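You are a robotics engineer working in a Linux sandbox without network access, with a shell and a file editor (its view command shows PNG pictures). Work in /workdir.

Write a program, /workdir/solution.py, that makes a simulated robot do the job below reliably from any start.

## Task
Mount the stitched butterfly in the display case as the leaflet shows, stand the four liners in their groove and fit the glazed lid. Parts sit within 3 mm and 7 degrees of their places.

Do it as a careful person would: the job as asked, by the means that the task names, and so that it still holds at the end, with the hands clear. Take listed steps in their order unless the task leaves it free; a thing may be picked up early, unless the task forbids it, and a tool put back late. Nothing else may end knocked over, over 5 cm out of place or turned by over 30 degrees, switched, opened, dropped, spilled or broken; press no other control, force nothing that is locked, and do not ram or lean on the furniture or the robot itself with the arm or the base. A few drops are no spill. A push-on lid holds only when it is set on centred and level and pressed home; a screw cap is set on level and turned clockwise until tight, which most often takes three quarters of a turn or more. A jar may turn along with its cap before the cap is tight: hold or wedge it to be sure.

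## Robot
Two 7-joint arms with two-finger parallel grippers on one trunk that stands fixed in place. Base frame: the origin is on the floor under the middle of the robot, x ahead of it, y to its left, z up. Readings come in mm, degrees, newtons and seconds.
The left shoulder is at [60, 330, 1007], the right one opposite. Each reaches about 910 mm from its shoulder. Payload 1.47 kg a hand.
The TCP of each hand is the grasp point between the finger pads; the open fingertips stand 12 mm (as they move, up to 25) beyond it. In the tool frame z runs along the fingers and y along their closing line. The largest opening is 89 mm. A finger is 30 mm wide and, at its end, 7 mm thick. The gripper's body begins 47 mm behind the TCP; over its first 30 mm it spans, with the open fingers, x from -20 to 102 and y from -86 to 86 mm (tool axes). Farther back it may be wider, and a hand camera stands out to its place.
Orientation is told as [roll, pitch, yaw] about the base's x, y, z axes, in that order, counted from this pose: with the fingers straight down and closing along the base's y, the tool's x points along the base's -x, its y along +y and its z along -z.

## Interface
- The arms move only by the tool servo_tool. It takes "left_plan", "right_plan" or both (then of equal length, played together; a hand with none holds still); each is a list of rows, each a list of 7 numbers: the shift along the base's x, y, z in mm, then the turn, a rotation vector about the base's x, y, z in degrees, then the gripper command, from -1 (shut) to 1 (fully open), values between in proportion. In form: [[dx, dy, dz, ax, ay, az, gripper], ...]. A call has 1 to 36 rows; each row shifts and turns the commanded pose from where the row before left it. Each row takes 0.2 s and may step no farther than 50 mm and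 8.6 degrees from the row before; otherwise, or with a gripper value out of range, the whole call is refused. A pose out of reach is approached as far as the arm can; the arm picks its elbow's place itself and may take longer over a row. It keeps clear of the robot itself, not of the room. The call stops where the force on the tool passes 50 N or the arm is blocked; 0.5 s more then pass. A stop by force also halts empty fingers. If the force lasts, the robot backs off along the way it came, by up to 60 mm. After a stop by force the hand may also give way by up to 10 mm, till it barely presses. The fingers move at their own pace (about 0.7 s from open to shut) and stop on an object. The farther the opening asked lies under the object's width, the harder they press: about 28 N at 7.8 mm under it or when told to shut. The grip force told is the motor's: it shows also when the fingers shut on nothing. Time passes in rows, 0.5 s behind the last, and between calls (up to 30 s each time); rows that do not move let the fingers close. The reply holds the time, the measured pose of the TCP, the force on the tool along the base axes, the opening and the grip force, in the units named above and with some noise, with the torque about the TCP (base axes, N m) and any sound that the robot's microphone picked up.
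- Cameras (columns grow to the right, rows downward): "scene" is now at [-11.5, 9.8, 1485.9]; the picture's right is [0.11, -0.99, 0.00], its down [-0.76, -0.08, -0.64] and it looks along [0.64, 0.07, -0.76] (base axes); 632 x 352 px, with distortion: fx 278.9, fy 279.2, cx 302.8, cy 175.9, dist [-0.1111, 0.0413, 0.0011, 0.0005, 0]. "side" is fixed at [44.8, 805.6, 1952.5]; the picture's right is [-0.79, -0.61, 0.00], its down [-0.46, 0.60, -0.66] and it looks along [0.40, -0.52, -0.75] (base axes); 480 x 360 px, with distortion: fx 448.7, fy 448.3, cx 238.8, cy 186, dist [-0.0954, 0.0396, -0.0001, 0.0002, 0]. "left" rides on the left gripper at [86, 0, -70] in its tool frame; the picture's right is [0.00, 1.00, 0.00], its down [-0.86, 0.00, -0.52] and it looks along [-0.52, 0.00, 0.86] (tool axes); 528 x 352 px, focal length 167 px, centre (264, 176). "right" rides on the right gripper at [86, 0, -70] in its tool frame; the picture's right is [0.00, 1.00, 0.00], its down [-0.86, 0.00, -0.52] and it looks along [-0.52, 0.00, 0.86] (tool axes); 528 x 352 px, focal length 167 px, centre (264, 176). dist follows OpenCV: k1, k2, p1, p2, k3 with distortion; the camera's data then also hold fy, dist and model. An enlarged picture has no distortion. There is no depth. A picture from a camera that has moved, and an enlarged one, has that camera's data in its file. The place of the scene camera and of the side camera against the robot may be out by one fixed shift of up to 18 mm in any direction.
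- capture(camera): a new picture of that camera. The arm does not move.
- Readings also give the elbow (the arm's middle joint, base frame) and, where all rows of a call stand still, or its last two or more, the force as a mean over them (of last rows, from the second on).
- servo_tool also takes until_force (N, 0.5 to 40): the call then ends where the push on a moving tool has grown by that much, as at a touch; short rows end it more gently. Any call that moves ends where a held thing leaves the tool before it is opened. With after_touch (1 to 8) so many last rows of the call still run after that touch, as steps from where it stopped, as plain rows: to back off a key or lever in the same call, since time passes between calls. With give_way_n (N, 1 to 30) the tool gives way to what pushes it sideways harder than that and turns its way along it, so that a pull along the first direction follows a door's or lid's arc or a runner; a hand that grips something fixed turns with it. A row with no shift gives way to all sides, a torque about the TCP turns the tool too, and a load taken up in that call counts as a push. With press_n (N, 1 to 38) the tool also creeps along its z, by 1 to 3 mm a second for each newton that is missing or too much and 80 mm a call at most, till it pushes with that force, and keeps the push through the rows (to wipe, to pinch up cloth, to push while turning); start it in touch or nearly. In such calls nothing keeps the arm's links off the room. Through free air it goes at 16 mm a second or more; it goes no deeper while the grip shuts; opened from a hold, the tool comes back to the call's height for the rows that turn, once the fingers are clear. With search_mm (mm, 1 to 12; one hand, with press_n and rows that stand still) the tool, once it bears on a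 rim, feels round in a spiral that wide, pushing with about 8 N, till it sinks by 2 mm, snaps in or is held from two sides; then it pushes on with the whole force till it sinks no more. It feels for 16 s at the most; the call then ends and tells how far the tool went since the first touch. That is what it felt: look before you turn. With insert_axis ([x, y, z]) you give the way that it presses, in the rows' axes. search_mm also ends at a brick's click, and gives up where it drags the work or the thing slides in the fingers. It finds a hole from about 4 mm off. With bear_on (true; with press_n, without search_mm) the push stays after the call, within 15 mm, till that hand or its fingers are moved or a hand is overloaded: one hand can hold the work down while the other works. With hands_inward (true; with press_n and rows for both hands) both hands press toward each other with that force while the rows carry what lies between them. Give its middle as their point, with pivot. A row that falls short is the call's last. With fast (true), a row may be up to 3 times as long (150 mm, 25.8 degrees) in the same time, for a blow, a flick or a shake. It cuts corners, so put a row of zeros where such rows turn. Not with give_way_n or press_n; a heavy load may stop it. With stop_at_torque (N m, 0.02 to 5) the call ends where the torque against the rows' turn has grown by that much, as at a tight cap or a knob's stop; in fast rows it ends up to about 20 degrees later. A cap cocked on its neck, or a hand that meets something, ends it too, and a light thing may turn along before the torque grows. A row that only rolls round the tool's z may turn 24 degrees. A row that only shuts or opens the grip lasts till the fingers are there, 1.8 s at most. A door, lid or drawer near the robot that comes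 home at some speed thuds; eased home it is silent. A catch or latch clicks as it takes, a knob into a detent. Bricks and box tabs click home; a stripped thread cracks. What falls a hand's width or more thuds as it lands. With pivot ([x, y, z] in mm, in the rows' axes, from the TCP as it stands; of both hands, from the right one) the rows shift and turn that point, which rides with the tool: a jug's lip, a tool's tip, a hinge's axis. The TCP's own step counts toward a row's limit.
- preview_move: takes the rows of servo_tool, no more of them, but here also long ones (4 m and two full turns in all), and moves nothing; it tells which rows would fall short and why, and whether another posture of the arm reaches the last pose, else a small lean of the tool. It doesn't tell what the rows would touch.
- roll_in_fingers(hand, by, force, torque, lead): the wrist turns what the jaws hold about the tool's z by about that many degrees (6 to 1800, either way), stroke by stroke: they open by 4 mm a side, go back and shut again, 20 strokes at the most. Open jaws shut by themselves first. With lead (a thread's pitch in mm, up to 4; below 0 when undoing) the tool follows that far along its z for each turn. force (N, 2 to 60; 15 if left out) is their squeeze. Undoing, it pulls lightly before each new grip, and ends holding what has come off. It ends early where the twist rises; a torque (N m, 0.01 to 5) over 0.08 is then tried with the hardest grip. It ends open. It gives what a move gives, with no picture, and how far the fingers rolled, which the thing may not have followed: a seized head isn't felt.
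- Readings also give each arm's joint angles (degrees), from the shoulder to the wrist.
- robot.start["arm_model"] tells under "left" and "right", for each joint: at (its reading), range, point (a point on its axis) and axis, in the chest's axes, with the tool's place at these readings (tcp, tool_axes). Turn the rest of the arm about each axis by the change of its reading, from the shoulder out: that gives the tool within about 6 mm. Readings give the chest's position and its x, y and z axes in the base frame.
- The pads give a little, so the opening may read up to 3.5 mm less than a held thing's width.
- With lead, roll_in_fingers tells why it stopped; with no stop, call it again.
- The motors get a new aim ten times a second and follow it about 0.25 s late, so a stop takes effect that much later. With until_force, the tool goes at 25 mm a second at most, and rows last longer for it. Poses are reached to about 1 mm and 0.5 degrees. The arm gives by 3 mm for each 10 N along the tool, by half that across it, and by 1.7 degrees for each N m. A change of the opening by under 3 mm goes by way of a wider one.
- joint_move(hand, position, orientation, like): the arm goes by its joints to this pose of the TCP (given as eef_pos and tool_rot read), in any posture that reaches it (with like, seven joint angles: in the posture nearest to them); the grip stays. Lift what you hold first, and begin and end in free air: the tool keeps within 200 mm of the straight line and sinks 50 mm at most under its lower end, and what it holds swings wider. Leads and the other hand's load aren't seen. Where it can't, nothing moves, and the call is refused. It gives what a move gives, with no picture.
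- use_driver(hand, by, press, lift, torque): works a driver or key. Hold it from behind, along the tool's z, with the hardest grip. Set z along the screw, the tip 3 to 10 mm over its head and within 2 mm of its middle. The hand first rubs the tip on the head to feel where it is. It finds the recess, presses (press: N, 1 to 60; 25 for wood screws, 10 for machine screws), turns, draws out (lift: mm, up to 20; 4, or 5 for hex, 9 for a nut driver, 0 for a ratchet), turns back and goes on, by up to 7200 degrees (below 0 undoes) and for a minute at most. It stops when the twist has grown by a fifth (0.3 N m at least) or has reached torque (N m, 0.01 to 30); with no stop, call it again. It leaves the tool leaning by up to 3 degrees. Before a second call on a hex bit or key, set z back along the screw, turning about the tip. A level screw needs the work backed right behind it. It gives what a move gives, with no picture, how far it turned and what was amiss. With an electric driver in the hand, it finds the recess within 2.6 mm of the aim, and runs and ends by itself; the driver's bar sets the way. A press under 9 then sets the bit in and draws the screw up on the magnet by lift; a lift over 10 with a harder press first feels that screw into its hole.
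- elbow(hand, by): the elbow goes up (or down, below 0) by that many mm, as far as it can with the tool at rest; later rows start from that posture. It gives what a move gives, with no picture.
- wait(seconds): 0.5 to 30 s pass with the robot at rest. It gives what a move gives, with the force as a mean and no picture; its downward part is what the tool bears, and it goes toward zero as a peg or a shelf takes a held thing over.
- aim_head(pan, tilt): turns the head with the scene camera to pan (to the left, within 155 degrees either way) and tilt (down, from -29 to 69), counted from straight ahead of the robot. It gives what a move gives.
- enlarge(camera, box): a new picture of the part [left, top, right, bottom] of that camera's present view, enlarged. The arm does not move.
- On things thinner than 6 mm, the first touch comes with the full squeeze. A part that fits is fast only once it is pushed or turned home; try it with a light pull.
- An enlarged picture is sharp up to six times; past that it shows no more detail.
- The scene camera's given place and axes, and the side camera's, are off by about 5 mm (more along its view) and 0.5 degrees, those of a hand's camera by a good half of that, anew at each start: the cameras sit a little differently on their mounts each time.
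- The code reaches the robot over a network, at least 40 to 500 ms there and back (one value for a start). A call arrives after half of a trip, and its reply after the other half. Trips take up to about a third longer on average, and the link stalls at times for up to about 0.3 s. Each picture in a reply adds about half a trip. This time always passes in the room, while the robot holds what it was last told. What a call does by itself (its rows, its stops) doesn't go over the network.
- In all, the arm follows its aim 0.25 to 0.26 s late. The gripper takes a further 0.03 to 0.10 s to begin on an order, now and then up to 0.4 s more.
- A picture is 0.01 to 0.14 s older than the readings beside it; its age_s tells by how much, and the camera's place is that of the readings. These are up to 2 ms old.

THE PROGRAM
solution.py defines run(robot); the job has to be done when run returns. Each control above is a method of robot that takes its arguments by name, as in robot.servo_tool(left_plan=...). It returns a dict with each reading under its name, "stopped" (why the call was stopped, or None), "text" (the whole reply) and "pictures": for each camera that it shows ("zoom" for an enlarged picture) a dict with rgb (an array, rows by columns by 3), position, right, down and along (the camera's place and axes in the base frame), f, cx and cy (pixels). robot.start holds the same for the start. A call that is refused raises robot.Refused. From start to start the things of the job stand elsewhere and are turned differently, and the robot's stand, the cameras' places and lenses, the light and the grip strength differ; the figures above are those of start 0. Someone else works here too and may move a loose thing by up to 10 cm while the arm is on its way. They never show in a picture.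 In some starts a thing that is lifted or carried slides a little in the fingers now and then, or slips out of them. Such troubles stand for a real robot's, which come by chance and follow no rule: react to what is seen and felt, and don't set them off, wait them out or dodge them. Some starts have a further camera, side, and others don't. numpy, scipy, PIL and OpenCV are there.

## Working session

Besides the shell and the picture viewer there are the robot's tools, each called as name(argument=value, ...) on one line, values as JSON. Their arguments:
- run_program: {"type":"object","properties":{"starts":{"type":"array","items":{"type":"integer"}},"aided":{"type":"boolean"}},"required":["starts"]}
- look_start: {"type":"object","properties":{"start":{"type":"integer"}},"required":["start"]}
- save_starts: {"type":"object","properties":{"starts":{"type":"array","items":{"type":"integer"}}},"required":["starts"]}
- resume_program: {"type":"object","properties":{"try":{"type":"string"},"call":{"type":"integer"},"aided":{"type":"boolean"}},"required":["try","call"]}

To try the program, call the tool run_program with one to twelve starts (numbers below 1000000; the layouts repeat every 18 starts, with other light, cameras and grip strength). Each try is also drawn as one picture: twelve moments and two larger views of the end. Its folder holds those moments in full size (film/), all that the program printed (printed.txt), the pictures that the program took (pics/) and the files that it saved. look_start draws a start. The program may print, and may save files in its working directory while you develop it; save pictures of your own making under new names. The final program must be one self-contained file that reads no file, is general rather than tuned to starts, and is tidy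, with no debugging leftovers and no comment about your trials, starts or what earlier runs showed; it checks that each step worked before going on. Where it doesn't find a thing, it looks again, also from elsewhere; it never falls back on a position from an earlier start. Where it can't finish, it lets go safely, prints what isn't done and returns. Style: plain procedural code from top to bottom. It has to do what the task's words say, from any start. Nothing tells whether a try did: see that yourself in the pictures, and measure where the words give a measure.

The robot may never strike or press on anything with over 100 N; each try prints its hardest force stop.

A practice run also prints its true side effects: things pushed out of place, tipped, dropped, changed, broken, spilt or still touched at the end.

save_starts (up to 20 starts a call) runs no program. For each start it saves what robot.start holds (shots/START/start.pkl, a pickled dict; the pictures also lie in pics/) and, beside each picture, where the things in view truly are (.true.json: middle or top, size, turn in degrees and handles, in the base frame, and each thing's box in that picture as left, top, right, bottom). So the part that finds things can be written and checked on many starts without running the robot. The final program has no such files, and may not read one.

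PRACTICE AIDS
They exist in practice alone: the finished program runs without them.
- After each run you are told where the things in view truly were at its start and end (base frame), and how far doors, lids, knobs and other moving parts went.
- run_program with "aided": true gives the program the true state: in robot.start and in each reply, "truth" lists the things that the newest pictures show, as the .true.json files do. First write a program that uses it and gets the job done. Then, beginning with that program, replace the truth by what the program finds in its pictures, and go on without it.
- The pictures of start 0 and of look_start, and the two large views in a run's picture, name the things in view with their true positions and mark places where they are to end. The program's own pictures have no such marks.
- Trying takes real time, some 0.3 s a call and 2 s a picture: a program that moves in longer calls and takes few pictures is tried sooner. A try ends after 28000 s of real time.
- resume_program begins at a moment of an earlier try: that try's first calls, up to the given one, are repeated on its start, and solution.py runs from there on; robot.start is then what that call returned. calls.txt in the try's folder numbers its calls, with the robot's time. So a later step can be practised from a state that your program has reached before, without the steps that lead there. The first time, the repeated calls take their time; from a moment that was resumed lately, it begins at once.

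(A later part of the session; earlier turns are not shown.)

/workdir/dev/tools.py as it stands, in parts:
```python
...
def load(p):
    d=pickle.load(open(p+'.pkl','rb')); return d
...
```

View /workdir/pics/a.png

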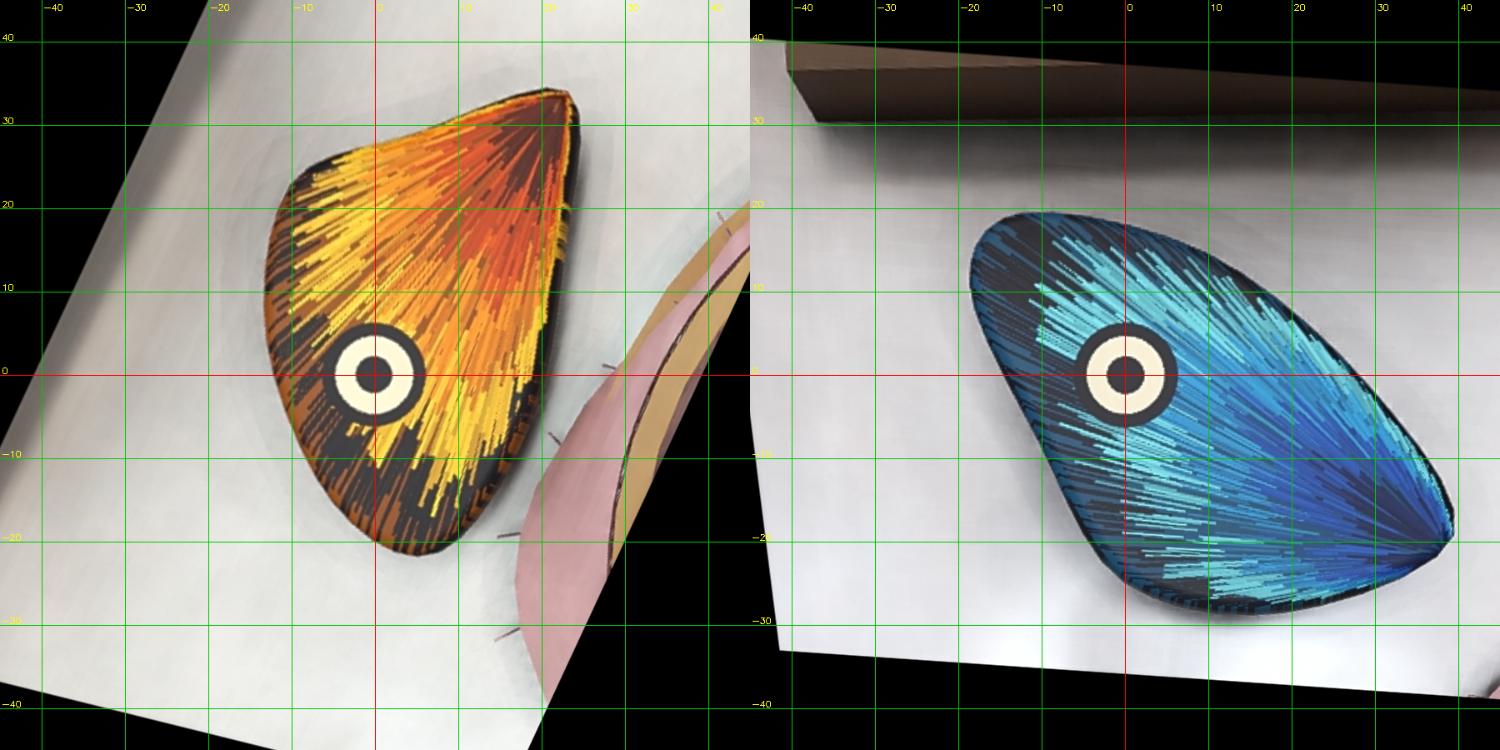

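```bash
cd /workdir; ls; ls dev runs; cat dev/base.py dev/tools.py; nproc; free -g
```

```text
dev
pics
runs
shots
show_truth.py
solution.py
start0
dev:
base.py
cal006.npy
e1.py
e2.py
e3.py
e4.py
mont.py
t1.py
t2.py
t3.py
t4.py
tools.py
wings.pkl

runs:
002_start8
003_start17
004_start17
005_start17
006_start17
007_start17
008_start0
008_start20
008_start22
008_start24
008_start31
008_start33
008_start46
008_start59
import numpy as np, cv2, pickle
from scipy.spatial.transform import Rotation as Rot
R0=np.diag([-1.,1,-1])
CAM=np.array([86.,0,-70])
S={'grip':{'left':1.,'right':1.}}
def save(name, pic):
    cv2.imwrite(name+'.png', pic['rgb'][:,:,::-1])
    d=dict(pic); d['r']={k:v for k,v in S['r'].items() if k not in('pictures','text')}
    pickle.dump(d, open(name+'.pkl','wb'))
def proj(pic,P):
    d=np.array(P,float)-pic['position']
    z=d@pic['along']; x=d@pic['right']/z; y=d@pic['down']/z
    k=pic.get('dist',[0]*5); r2=x*x+y*y; s=1+k[0]*r2+k[1]*r2*r2
    return np.array([pic['cx']+pic['f']*x*s, pic['cy']+pic.get('fy',pic['f'])*y*s])
def rz(a): return Rot.from_euler('z',a,degrees=True).as_matrix()
def ry(a): return Rot.from_euler('y',a,degrees=True).as_matrix()
def rx(a): return Rot.from_euler('x',a,degrees=True).as_matrix()
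def call(name,**k):
    r=getattr(S['robot'],name)(**k); S['r']={**S['r'],**r}; return r
def pose(h):
    r=S['r']; return np.array(r[h+'_eef_pos'],float), Rot.from_euler('xyz',r[h+'_tool_rot'],degrees=True).as_matrix()@R0
def move(h,p,R=None,g=None,step=40,hold=0,**k):
    p0,Ra=pose(h)
    if R is None: R=Ra
    if g is not None: S['grip'][h]=g
    d=np.array(p,float)-p0; w=Rot.from_matrix(R@Ra.T).as_rotvec(degrees=True)
    n=int(max(1,np.ceil(np.linalg.norm(d)/step),np.ceil(np.linalg.norm(w)/8)))
    rows=[[*(d/n),*(w/n),S['grip'][h]]]*n+[[0]*6+[S['grip'][h]]]*hold
    for i in range(0,len(rows),36):
        r=call('servo_tool',**{h+'_plan':rows[i:i+36]},**k)
        if r['stopped']: print('STOP',r['stopped']); break
    p1,R1=pose(h)
    print(h,'to',np.round(p,1),'err',np.round(p1-p,1),np.round(Rot.from_matrix(R1@R.T).as_rotvec(degrees=True),1),'F',r[h+'_wrist_force'],'w',r[h+'_width'],r[h+'_gripper_force'],'J',r[h+'_joint angles'])
    return r
def handcam(h):
    p,R=pose(h)
    return dict(position=p+R@CAM,right=R@[0,1,0],down=R@[-.8555,0,-.5178],along=R@[-.5178,0,.8555],f=167.2,cx=264,cy=176)
def zoom(h,name,P,w):
    c=proj(handcam(h),P); hh=w*352/528
    x0=int(np.clip(c[0]-w/2,0,528-w)); y0=int(np.clip(c[1]-hh/2,0,352-hh))
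    r=call('enlarge',camera=h, box=[x0,y0,int(x0+w),int(y0+hh)])
    save(name, r['pictures']['zoom']); return r
def things(n):
    return [t for t in S['truth'] if t['name']==n]
def init(robot):
    S['robot']=robot; S['r']=robot.start; S['truth']=robot.start.get('truth')
import numpy as np, cv2, pickle
from scipy.spatial.transform import Rotation as Rot
def load(p):
    d=pickle.load(open(p+'.pkl','rb')); return d
def proj(pic,P):
    d=np.array(P,float)-pic['position']
    z=d@pic['along']; x=d@pic['right']/z; y=d@pic['down']/z
    k=pic.get('dist',[0]*5); r2=x*x+y*y; s=1+k[0]*r2+k[1]*r2*r2
    return np.stack([pic['cx']+pic['f']*x*s, pic['cy']+pic.get('fy',pic['f'])*y*s],-1)
def ray(pic,uv):
    uv=np.array(uv,float)
    return (uv[...,:1]-pic['cx'])/pic['f']*pic['right']+(uv[...,1:]-pic['cy'])/pic['f']*pic['down']+pic['along']
def onz(pic,uv,z):
    d=ray(pic,uv); t=(z-pic['position'][2])/d[...,2]; return pic['position']+d*t[...,None]
def rz(a): return Rot.from_euler('z',a,degrees=True).as_matrix()
def rect(pic,c,yaw,z,w,h,res):
    u,v=np.meshgrid((np.arange(int(w/res))+.5)*res-w/2,h/2-(np.arange(int(h/res))+.5)*res)
    P=np.stack([u,v,0*u],-1)@rz(yaw).T+[c[0],c[1],z]
    uv=proj(pic,P).astype(np.float32)-0.5
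    return cv2.remap(np.ascontiguousarray(pic['rgb'][:,:,::-1]),uv[...,0],uv[...,1],cv2.INTER_LINEAR)
def grid(im,w,h,res,step=10):
    im=im.copy()
    for x in np.arange(-int(w/2/step)*step,w/2,step):
        p=int((x+w/2)/res); cv2.line(im,(p,0),(p,im.shape[0]),(0,200,0) if x else (0,0,255),1); cv2.putText(im,str(int(x)),(p+2,12),0,.35,(0,255,255))
    for y in np.arange(-int(h/2/step)*step,h/2,step):
        p=int((h/2-y)/res); cv2.line(im,(0,p),(im.shape[1],p),(0,200,0) if y else (0,0,255),1); cv2.putText(im,str(int(y)),(2,p-2),0,.35,(0,255,255))
    return im
from scipy.optimize import least_squares
from scipy.ndimage import map_coordinates, gaussian_filter
def fix(pic,c):
    A=np.stack([pic['right'],pic['down'],pic['along']],1)
    u,_,vt=np.linalg.svd(A); A=u@vt
    B=A@Rot.from_rotvec(c[3:6],degrees=True).as_matrix()
    return {**pic,'position':pic['position']+A@c[:3],'right':B[:,0],'down':B[:,1],'along':B[:,2]}
def gray(pic): return pic['rgb'].astype(np.float32).mean(2)
def find_edges(pic,img,P,N,reach,sign):
    a=proj(pic,P); T=np.cross(N,[0,0,1.]); t=proj(pic,P+T*.1)-a; t/=np.linalg.norm(t,axis=1)[:,None]
    n=np.stack([t[:,1],-t[:,0]],1); b=proj(pic,P+N*.1)-a; s=(b*n).sum(1); n*=np.sign(s)[:,None]; sc=np.abs(s)*10
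    k=np.linspace(-1,1,41)
    uv=a[:,None]+n[:,None]*(k[None,:,None]*(reach*sc)[:,None,None])
    def samp(q): return map_coordinates(img,[q[...,1]-.5,q[...,0]-.5],order=1,mode='nearest')
    g=sign*(samp(uv+n[:,None]*.7)-samp(uv-n[:,None]*.7))
    i=np.clip(g.argmax(1),1,39); r=np.arange(len(P))
    w=np.maximum(g-g.max(1)[:,None]*.6,0)*(np.abs(k[None]-k[i][:,None])*(reach*sc)[:,None]<2.5)
    off=(w*k).sum(1)/(w.sum(1)+1e-9)*reach*sc
    ok=(a[:,0]>3)&(a[:,1]>3)&(a[:,0]<img.shape[1]-3)&(a[:,1]<img.shape[0]-3)&(g.max(1)>6)
    return a+n*off[:,None],n,ok
def rectpts(cx,cy,w,h,nw,nh,m=.8):
    P=[];N=[]
    for s in(-1,1):
        for t in np.linspace(-m,m,nw): P.append([cx+t*w/2,cy+s*h/2,0]);N.append([0,s,0])
        for t in np.linspace(-m,m,nh): P.append([cx+s*w/2,cy+t*h/2,0]);N.append([s,0,0])
    return np.array(P,float),np.array(N,float)
2
               total        used        free      shared  buff/cache   available
Mem:               3           0           3           0           0           3
Swap:              0           0           0
```

View /workdir/start0/pics/000_scene.png

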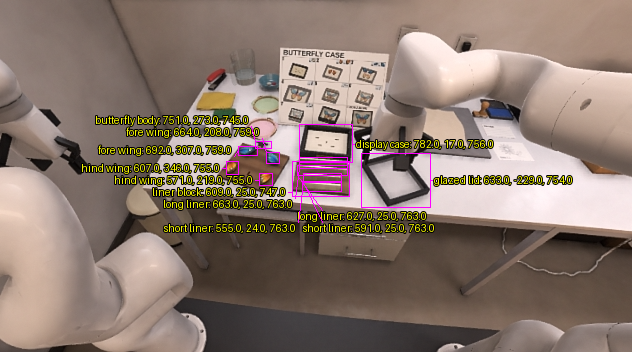

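```bash
cd /workdir/dev; cat mont.py e4.py; ls ../runs/008_start20 ../runs/007_start17 ../runs/006_start17 ../runs/005_start17; python3 mont.py a 3 ../runs/008_start20/{sz,case,parts,lid,block,part0}.png
```

```text
import cv2, numpy as np, sys, glob
# usage: mont.py out cols files...
out=sys.argv[1]; cols=int(sys.argv[2]); fs=sys.argv[3:]
ims=[]
for f in fs:
    im=cv2.imread(f if f.endswith('.png') else f+'.png')
    if im is None: print('missing',f); continue
    ims.append((f.split('/')[-1].replace('.png',''),im))
W=max(i.shape[1] for _,i in ims); H=max(i.shape[0] for _,i in ims)
rows=(len(ims)+cols-1)//cols
m=np.zeros((H*rows,W*cols,3),np.uint8)
for k,(n,im) in enumerate(ims):
    y,x=(k//cols)*H,(k%cols)*W
    m[y:y+im.shape[0],x:x+im.shape[1]]=im
    cv2.putText(m,n,(x+3,y+14),0,0.45,(0,255,0),1)
if m.shape[1]>1600: s=1600/m.shape[1]; m=cv2.resize(m,None,fx=s,fy=s,interpolation=cv2.INTER_AREA)
cv2.imwrite('/workdir/pics/'+out+'.png',m)
def run(robot):
    init(robot)
    D=rz(180)@R0
    pickle.dump(robot.start['truth'],open('truth0.pkl','wb'))
    call('joint_move',hand='right',position=[360,-440,1020],orientation=[0,0,180],like=[0,-10,0,120,0,50,0])
    call('joint_move',hand='left',position=[360,440,1020],orientation=[0,0,180],like=[0,-10,0,120,0,50,0])
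    r=call('aim_head',pan=0,tilt=50); print(r['pictures'].keys())
    r=call('capture',camera='scene'); pic=r['pictures']['scene']; save('scene',pic); S['truth']=r['truth']
    pickle.dump(r['truth'],open('truth.pkl','wb'))
    save('sz',call('enlarge',camera='scene',box=[130,90,500,296])['pictures']['zoom'])
    def view(h,P,R,off):
        move(h,np.array(P)+off-R@CAM,R,hold=1)
    case=np.array(things('display case')[0]['centre'])
    view('left',case,ry(-15)@D,np.array([-40,60,230])); zoom('left','case',case,260)
    parts=things('hind wing')+things('fore wing')+things('butterfly body')
    m=np.mean([t['centre'] for t in parts],0)
    view('left',m,D,np.array([90,0,300])); zoom('left','parts',m,260)
    for i,t in enumerate(parts):
        c=np.array(t['centre'])+[0,0,5]
        view('left',c,D,[35,0,150]); zoom('left',f'part{i}',c,130)
    pickle.dump(parts,open('parts.pkl','wb'))
    move('left',[360,440,1020],D)
    lid=np.array(things('glazed lid')[0]['centre'])
    view('right',lid,D,[70,0,260]); zoom('right','lid',lid,290)
    b=np.mean([t['centre'] for t in things('long liner')+things('short liner')],0)
    view('right',b,D,[70,0,240]); zoom('right','block',b,240)
../runs/005_start17:
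block.pkl
block.png
block_c.pkl
block_c.png
calls.txt
case_c.pkl
case_c.png
case_c1.pkl
case_c1.png
case_c2.pkl
case_c2.png
case_full.pkl
case_full.png
case_top.pkl
case_top.png
film
film.png
lid_c1.pkl
lid_c1.png
lid_c2.pkl
lid_c2.png
lid_c3.pkl
lid_c3.png
lid_obl.pkl
lid_obl.png
lid_top.pkl
lid_top.png
part0_obl.pkl
part0_obl.png
part0_top.pkl
part0_top.png
part1_obl.pkl
part1_obl.png
part1_top.pkl
part1_top.png
part2_obl.pkl
part2_obl.png
part2_top.pkl
part2_top.png
part3_obl.pkl
part3_obl.png
part3_top.pkl
part3_top.png
part4_obl.pkl
part4_obl.png
part4_top.pkl
part4_top.png
pics
printed.txt
solution.py

../runs/006_start17:
block.pkl
block.png
block1.pkl
block1.png
block2.pkl
block2.png
cal0.pkl
cal0.png
cal1.pkl
cal1.png
cal2.pkl
cal2.png
cal3.pkl
cal3.png
cal4.pkl
cal4.png
cal5.pkl
cal5.png
cal6.pkl
cal6.png
calls.txt
calz0.pkl
calz0.png
calz1.pkl
calz1.png
calz2.pkl
calz2.png
calz3.pkl
calz3.png
calz4.pkl
calz4.png
calz5.pkl
calz5.png
calz6.pkl
calz6.png
film
film.png
fing_front.pkl
fing_front.png
fing_front_c.pkl
fing_front_c.png
fing_front_cw.pkl
fing_front_cw.png
fing_front_o.pkl
fing_front_o.png
fing_front_w.pkl
fing_front_w.png
fing_side.pkl
fing_side.png
fing_side_w.pkl
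fing_side_w.png
own-0.4.pkl
own-0.4.png
own-0.7.pkl
own-0.7.png
own-1.pkl
own-1.png
own0.5.pkl
own0.5.png
own0.pkl
own0.png
own1.pkl
own1.png
ownz-0.4.pkl
ownz-0.4.png
ownz-0.7.pkl
ownz-0.7.png
ownz-1.pkl
ownz-1.png
ownz0.5.pkl
ownz0.5.png
ownz0.pkl
ownz0.png
ownz1.pkl
ownz1.png
part0_a.pkl
part0_a.png
part0_top.pkl
part0_top.png
part1_a.pkl
part1_a.png
part1_top.pkl
part1_top.png
part2_a.pkl
part2_a.png
part2_top.pkl
part2_top.png
part3_a.pkl
part3_a.png
part3_top.pkl
part3_top.png
part4_a.pkl
part4_a.png
part4_top.pkl
part4_top.png
pics
printed.txt
solution.py

../runs/007_start17:
back0.pkl
back0.png
back1.pkl
back1.png
back2.pkl
back2.png
calls.txt
film
film.png
grip0.pkl
grip0.png
grip1.pkl
grip1.png
grip2.pkl
grip2.png
lift0.pkl
lift0.png
lift1.pkl
lift1.png
lift2.pkl
lift2.png
pics
pre0.pkl
pre0.png
pre1.pkl
pre1.png
pre2.pkl
pre2.png
printed.txt
solution.py
under00.pkl
under00.png
under01.pkl
under01.png
under02.pkl
under02.png
under10.pkl
under10.png
under11.pkl
under11.png
under12.pkl
under12.png
under20.pkl
under20.png
under21.pkl
under21.png
under22.pkl
under22.png

../runs/008_start20:
block.pkl
block.png
calls.txt
case.pkl
case.png
film
film.png
lid.pkl
lid.png
part0.pkl
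part0.png
part1.pkl
part1.png
part2.pkl
part2.png
part3.pkl
part3.png
part4.pkl
part4.png
parts.pkl
parts.png
pics
printed.txt
scene.pkl
scene.png
solution.py
sz.pkl
sz.png
truth.pkl
truth0.pkl
```

View /workdir/pics/a.png

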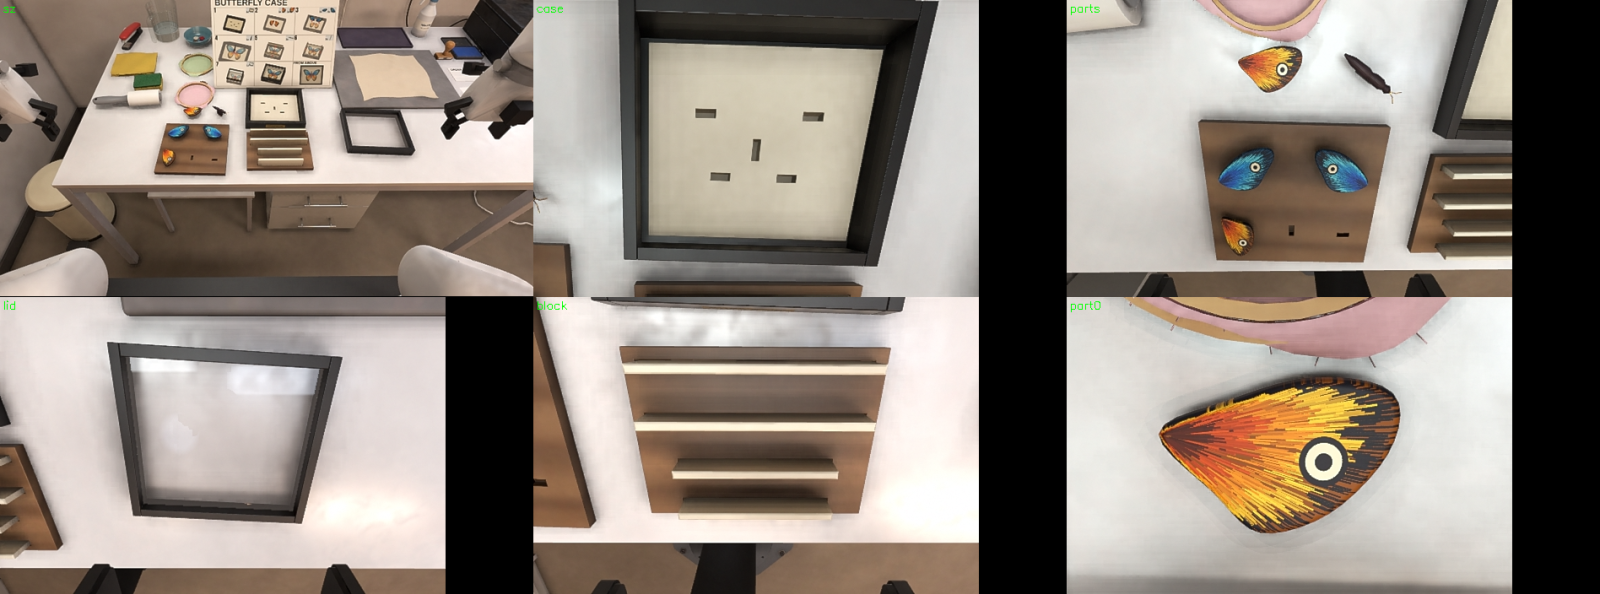

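```bash
cd /workdir/dev; ls ../runs/002_start8 ../runs/003_start17 ../runs/004_start17 ../pics; python3 mont.py a 3 ../runs/007_start17/{pre0,grip0,lift0,pre1,grip1,lift1,pre2,grip2,lift2}.png;  python3 mont.py b 3 ../runs/007_start17/under{00,01,02,10,11,12,20,21,22}.png; cat e3.py
```

```text
../pics:
a.png
b.png
leaf.png
mont0.png
mont1.png
mont2.png
things.png

../runs/002_start8:
calls.txt
film
film.png
pics
printed.txt
solution.py

../runs/003_start17:
butterfly_body.pkl
butterfly_body.png
calls.txt
display_case.pkl
display_case.png
film
film.png
glazed_lid.pkl
glazed_lid.png
leaf.pkl
leaf.png
leaf00.pkl
leaf00.png
leaf01.pkl
leaf01.png
leaf10.pkl
leaf10.png
leaf11.pkl
leaf11.png
leaf20.pkl
leaf20.png
leaf21.pkl
leaf21.png
pics
printed.txt
scene.pkl
scene.png
solution.py
wing_board.pkl
wing_board.png

../runs/004_start17:
calls.txt
case_full.pkl
case_full.png
film
film.png
pics
printed.txt
solution.py
def tip(w): return np.interp(w,[0,22,44,62,89],[24.6,25,23.8,20.8,12])
def gw(w): return w/44.5-1
def fine(h,p,R):
    move(h,p,R); move(h,p,R)
def run(robot):
    init(robot)
    D=rz(180)@R0
    call('joint_move',hand='right',position=[420,-380,980],orientation=[0,0,180],like=[0,-10,0,120,0,50,0])
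    call('joint_move',hand='left',position=[420,250,900],orientation=[0,0,180],like=[0,-10,0,120,0,50,0])
    def raw(rows,**k):
        r=call('servo_tool',left_plan=rows,**k); print(len(rows),rows[0],r['left_eef_pos'],r['left_tool_rot'],r['left_wrist_force'],r['time_s'])
    for i in range(4): raw([[0]*6+[1]])
    for i in range(2): raw([[0]*6+[1]]*5)
    for i in range(2):
        r=call('wait',seconds=1); print('wait',r['left_eef_pos'],r['left_tool_rot'],r['left_wrist_force'])
    for i in range(6): raw([[0.3,0,0,0,0,0,1]])
    for i in range(6): raw([[0,0,-2,0,0,0,1]])
    for i in range(4): raw([[0,0,-1,0,0,0,1]]*8)
    for i in range(4): raw([[0,0,10,0,0,0,1]])
    for i in range(3): raw([[0,0,-1,0,0,0,1]]*8,until_force=3)
    def look(h,P,R,Dd):
        al=R@[-.5178,0,.8555]
        move(h,np.array(P)-al*Dd-R@CAM,R)
    move('right',[480,-300,950],rz(90)@R0)
    look('right',[480,0,950],rx(85)@rz(90)@R0,210)
    for i,(c,yaw,off,ang,w,zt) in enumerate([((392,189),-86,(-1,7),-8.5,36,757.5),((483,210),-86,(0,-2.5),48,37,766.5),((567,249),-130,(0,0),0,10,765)]):
        P=np.array([*c,0])+rz(yaw)@[*off,0]; R=rz(yaw+90+ang)@D
        move('left',P+[0,0,850],R,g=gw(w+10),hold=2)
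        fine('left',P+[0,0,zt+tip(w)+15],R)
        zoom('left',f'pre{i}',P+[0,0,zt],120)
        fine('left',P+[0,0,zt+tip(w)],R)
        p,R=pose('left')
        move('left',p,R,g=gw(w-4),hold=3)
        zoom('left',f'grip{i}',P+[0,0,zt],120)
        move('left',p+[0,0,25],R,step=3)
        zoom('left',f'lift{i}',P+[0,0,zt+25],120)
        move('left',p+[0,0,150],R)
        for j,y in enumerate([0,90]):
            move('left',[480,0,980],rz(-ang*0+ang+y)@D)
            zoom('right',f'under{i}{j}',[480,0,950],88)
        move('left',[480,0,980],rx(-50)@rz(ang)@D)
        zoom('right',f'under{i}2',pose('left')[0]+pose('left')[1]@[0,0,30],88)
        move('left',p+[0,0,100],R)
        fine('left',p+[0,0,12],R)
        zoom('left',f'back{i}',P+[0,0,zt+12],120)
        r=move('left',p+[0,0,-3],R,step=1,until_force=6); print(r['text'][-300:])
        move('left',*pose('left'),g=gw(w+8),hold=3)
        move('left',p+[0,0,80],R)
    move('left',[420,300,900],D)
    move('right',[420,-300,950],rz(90)@R0)
    # push case
    move('right',[580,-130,850],D,g=-1); move('right',[580,-130,775],D)
    for k in range(4): move('right',[580,-104+k*3,775],D,step=3,until_force=15)
    move('right',[580,-130,775],D);move('right',[580,-130,850],D)
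    move('right',[412,-110,850],D,g=-1); move('right',[412,-110,768],D)
    for k in range(4): move('right',[412,-82+k*3,768],D,step=3,until_force=15)
    move('right',[412,-110,850],D)
    call('capture',camera='scene')
```

View /workdir/pics/a.png

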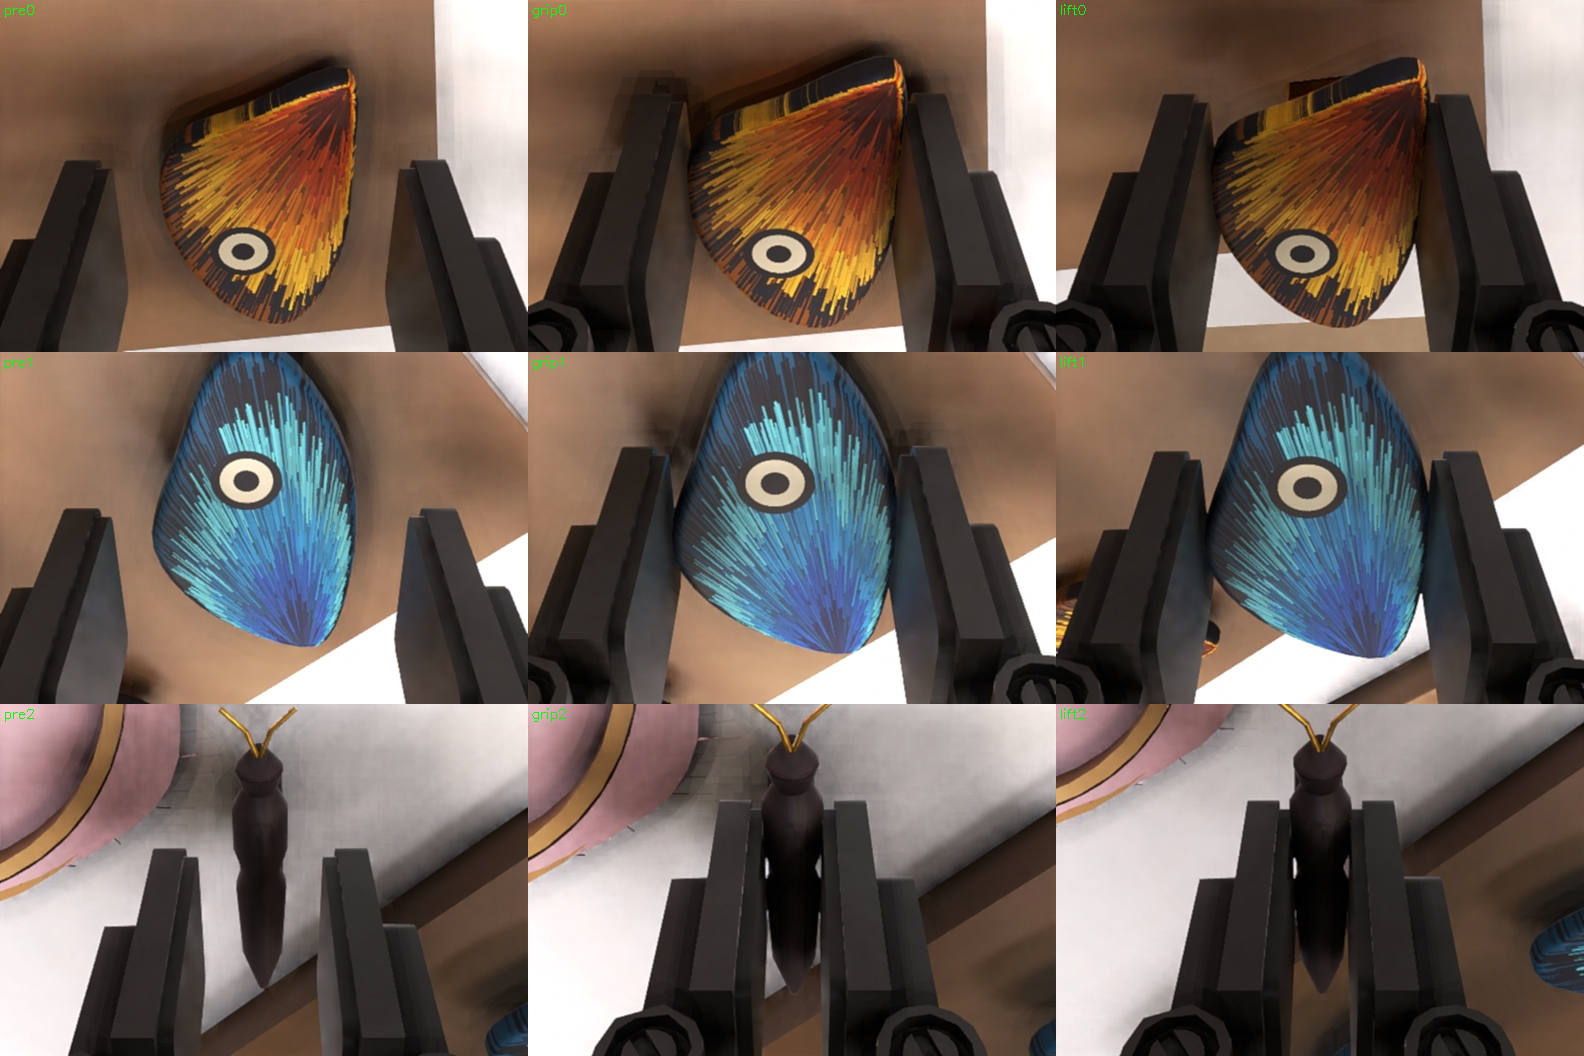

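View /workdir/pics/b.png

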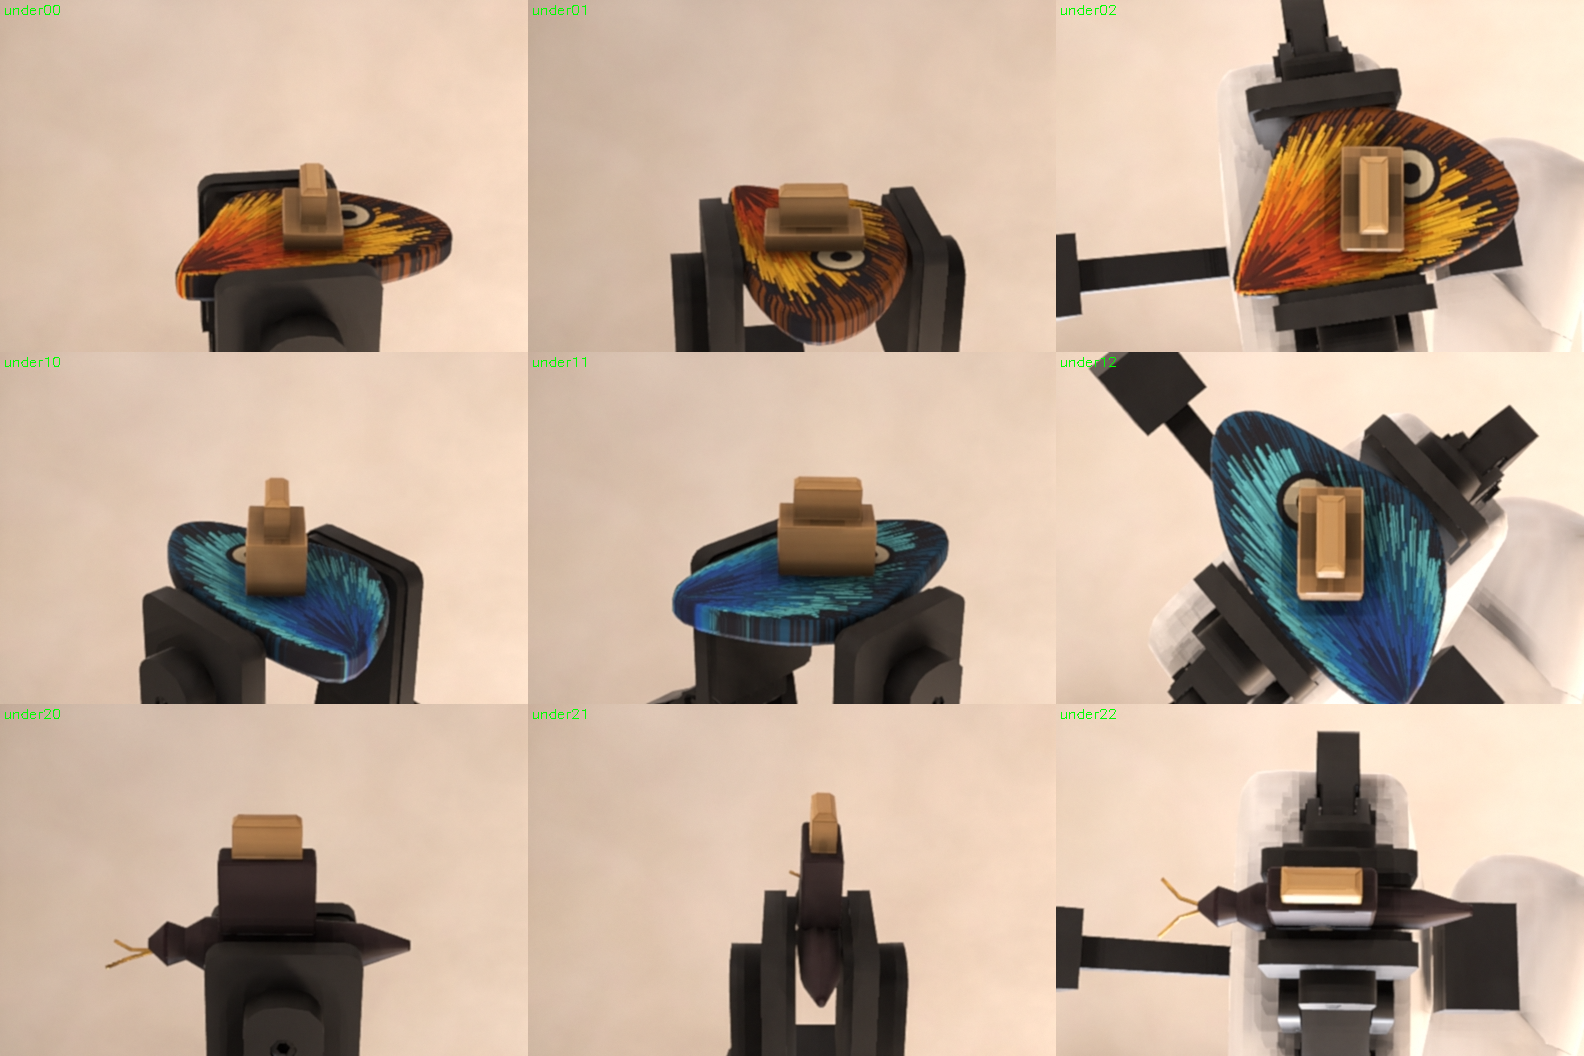

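```bash
cd /workdir/dev; python3 mont.py a 2 ../runs/003_start17/leaf{00,01,10,11,20,21}.png; python3 mont.py b 3 ../runs/005_start17/{lid_c1,lid_c2,lid_c3,lid_obl,case_c,case_c1,case_c2,block,block_c}.png; cat ../show_truth.py; python3 -c "
import pickle
for t in pickle.load(open('../runs/008_start20/truth.pkl','rb')): print(t)"
```

```text
import pickle, json, glob
for s in range(4,18):
    st=pickle.load(open(f'shots/{s}/start.pkl','rb'))
    th={}
    for f in glob.glob(f'shots/{s}/pics/*.true.json'):
        for t in json.load(open(f))['things']:
            th[(t['name'],tuple(t.get('centre',[])))]=t
    print('---',s, list(st['pictures']), st['left_eef_pos'], st['right_eef_pos'], st['head pan, tilt'])
    for k in sorted(th):
        t=th[k]
        if 'liner' in t['name'] and 'block' not in t['name']: continue
        if 'size' in t: print('   ',t['name'],[int(x) for x in t['centre']],t['yaw'],t['tilt'])
        else: print(t)
{'name': 'display case', 'centre': [676.0, -83.0, 756.0], 'size': [190.0, 160.0, 32.0], 'yaw': -91.0, 'tilt': 0, 'foot_top_z': [740.0, 772.0]}
{'name': 'hind wing', 'centre': [662.0, 185.0, 750.0], 'size': [38.0, 57.0, 19.0], 'yaw': 25.0, 'tilt': 0, 'foot_top_z': [740.0, 759.0]}
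{'name': 'fore wing', 'centre': [563.0, 115.0, 759.0], 'size': [60.0, 48.0, 26.0], 'yaw': -92.0, 'tilt': 0, 'foot_top_z': [746.0, 772.0]}
{'name': 'hind wing', 'centre': [475.0, 235.0, 755.0], 'size': [38.0, 57.0, 19.0], 'yaw': -92.0, 'tilt': 0, 'foot_top_z': [746.0, 765.0]}
{'name': 'fore wing', 'centre': [566.0, 217.0, 759.0], 'size': [60.0, 48.0, 26.0], 'yaw': -92.0, 'tilt': 0, 'foot_top_z': [746.0, 772.0]}
{'name': 'butterfly body', 'centre': [657.0, 99.0, 757.0], 'size': [10.0, 54.0, 34.0], 'yaw': 146.0, 'tilt': 0, 'foot_top_z': [740.0, 774.0]}
{'name': 'long liner', 'centre': [562.0, -85.0, 763.0], 'size': [169.0, 6.0, 37.0], 'yaw': -90.0, 'tilt': 0, 'foot_top_z': [745.0, 782.0]}
{'name': 'long liner', 'centre': [526.0, -85.0, 763.0], 'size': [169.0, 6.0, 37.0], 'yaw': -90.0, 'tilt': 0, 'foot_top_z': [745.0, 782.0]}
{'name': 'short liner', 'centre': [490.0, -85.0, 763.0], 'size': [126.0, 6.0, 37.0], 'yaw': -90.0, 'tilt': 0, 'foot_top_z': [745.0, 782.0]}
{'name': 'short liner', 'centre': [454.0, -85.0, 763.0], 'size': [126.0, 6.0, 37.0], 'yaw': -90.0, 'tilt': 0, 'foot_top_z': [745.0, 782.0]}
{'name': 'glazed lid', 'centre': [576.0, -390.0, 754.0], 'size': [190.0, 160.0, 28.0], 'yaw': -93.0, 'tilt': 0, 'foot_top_z': [740.0, 768.0]}
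{'name': 'wing board', 'centre': [519.0, 167.0, 747.0], 'size': [200.0, 180.0, 14.0], 'yaw': -92.0, 'tilt': 0, 'foot_top_z': [740.0, 754.0]}
{'name': 'lint roller', 'centre': [710.0, 410.0, 766.0], 'size': [217.0, 51.0, 51.0], 'yaw': -85.0, 'tilt': 0, 'foot_top_z': [740.0, 791.0], 'handles': [[705.0, 466.0, 766.0]]}
```

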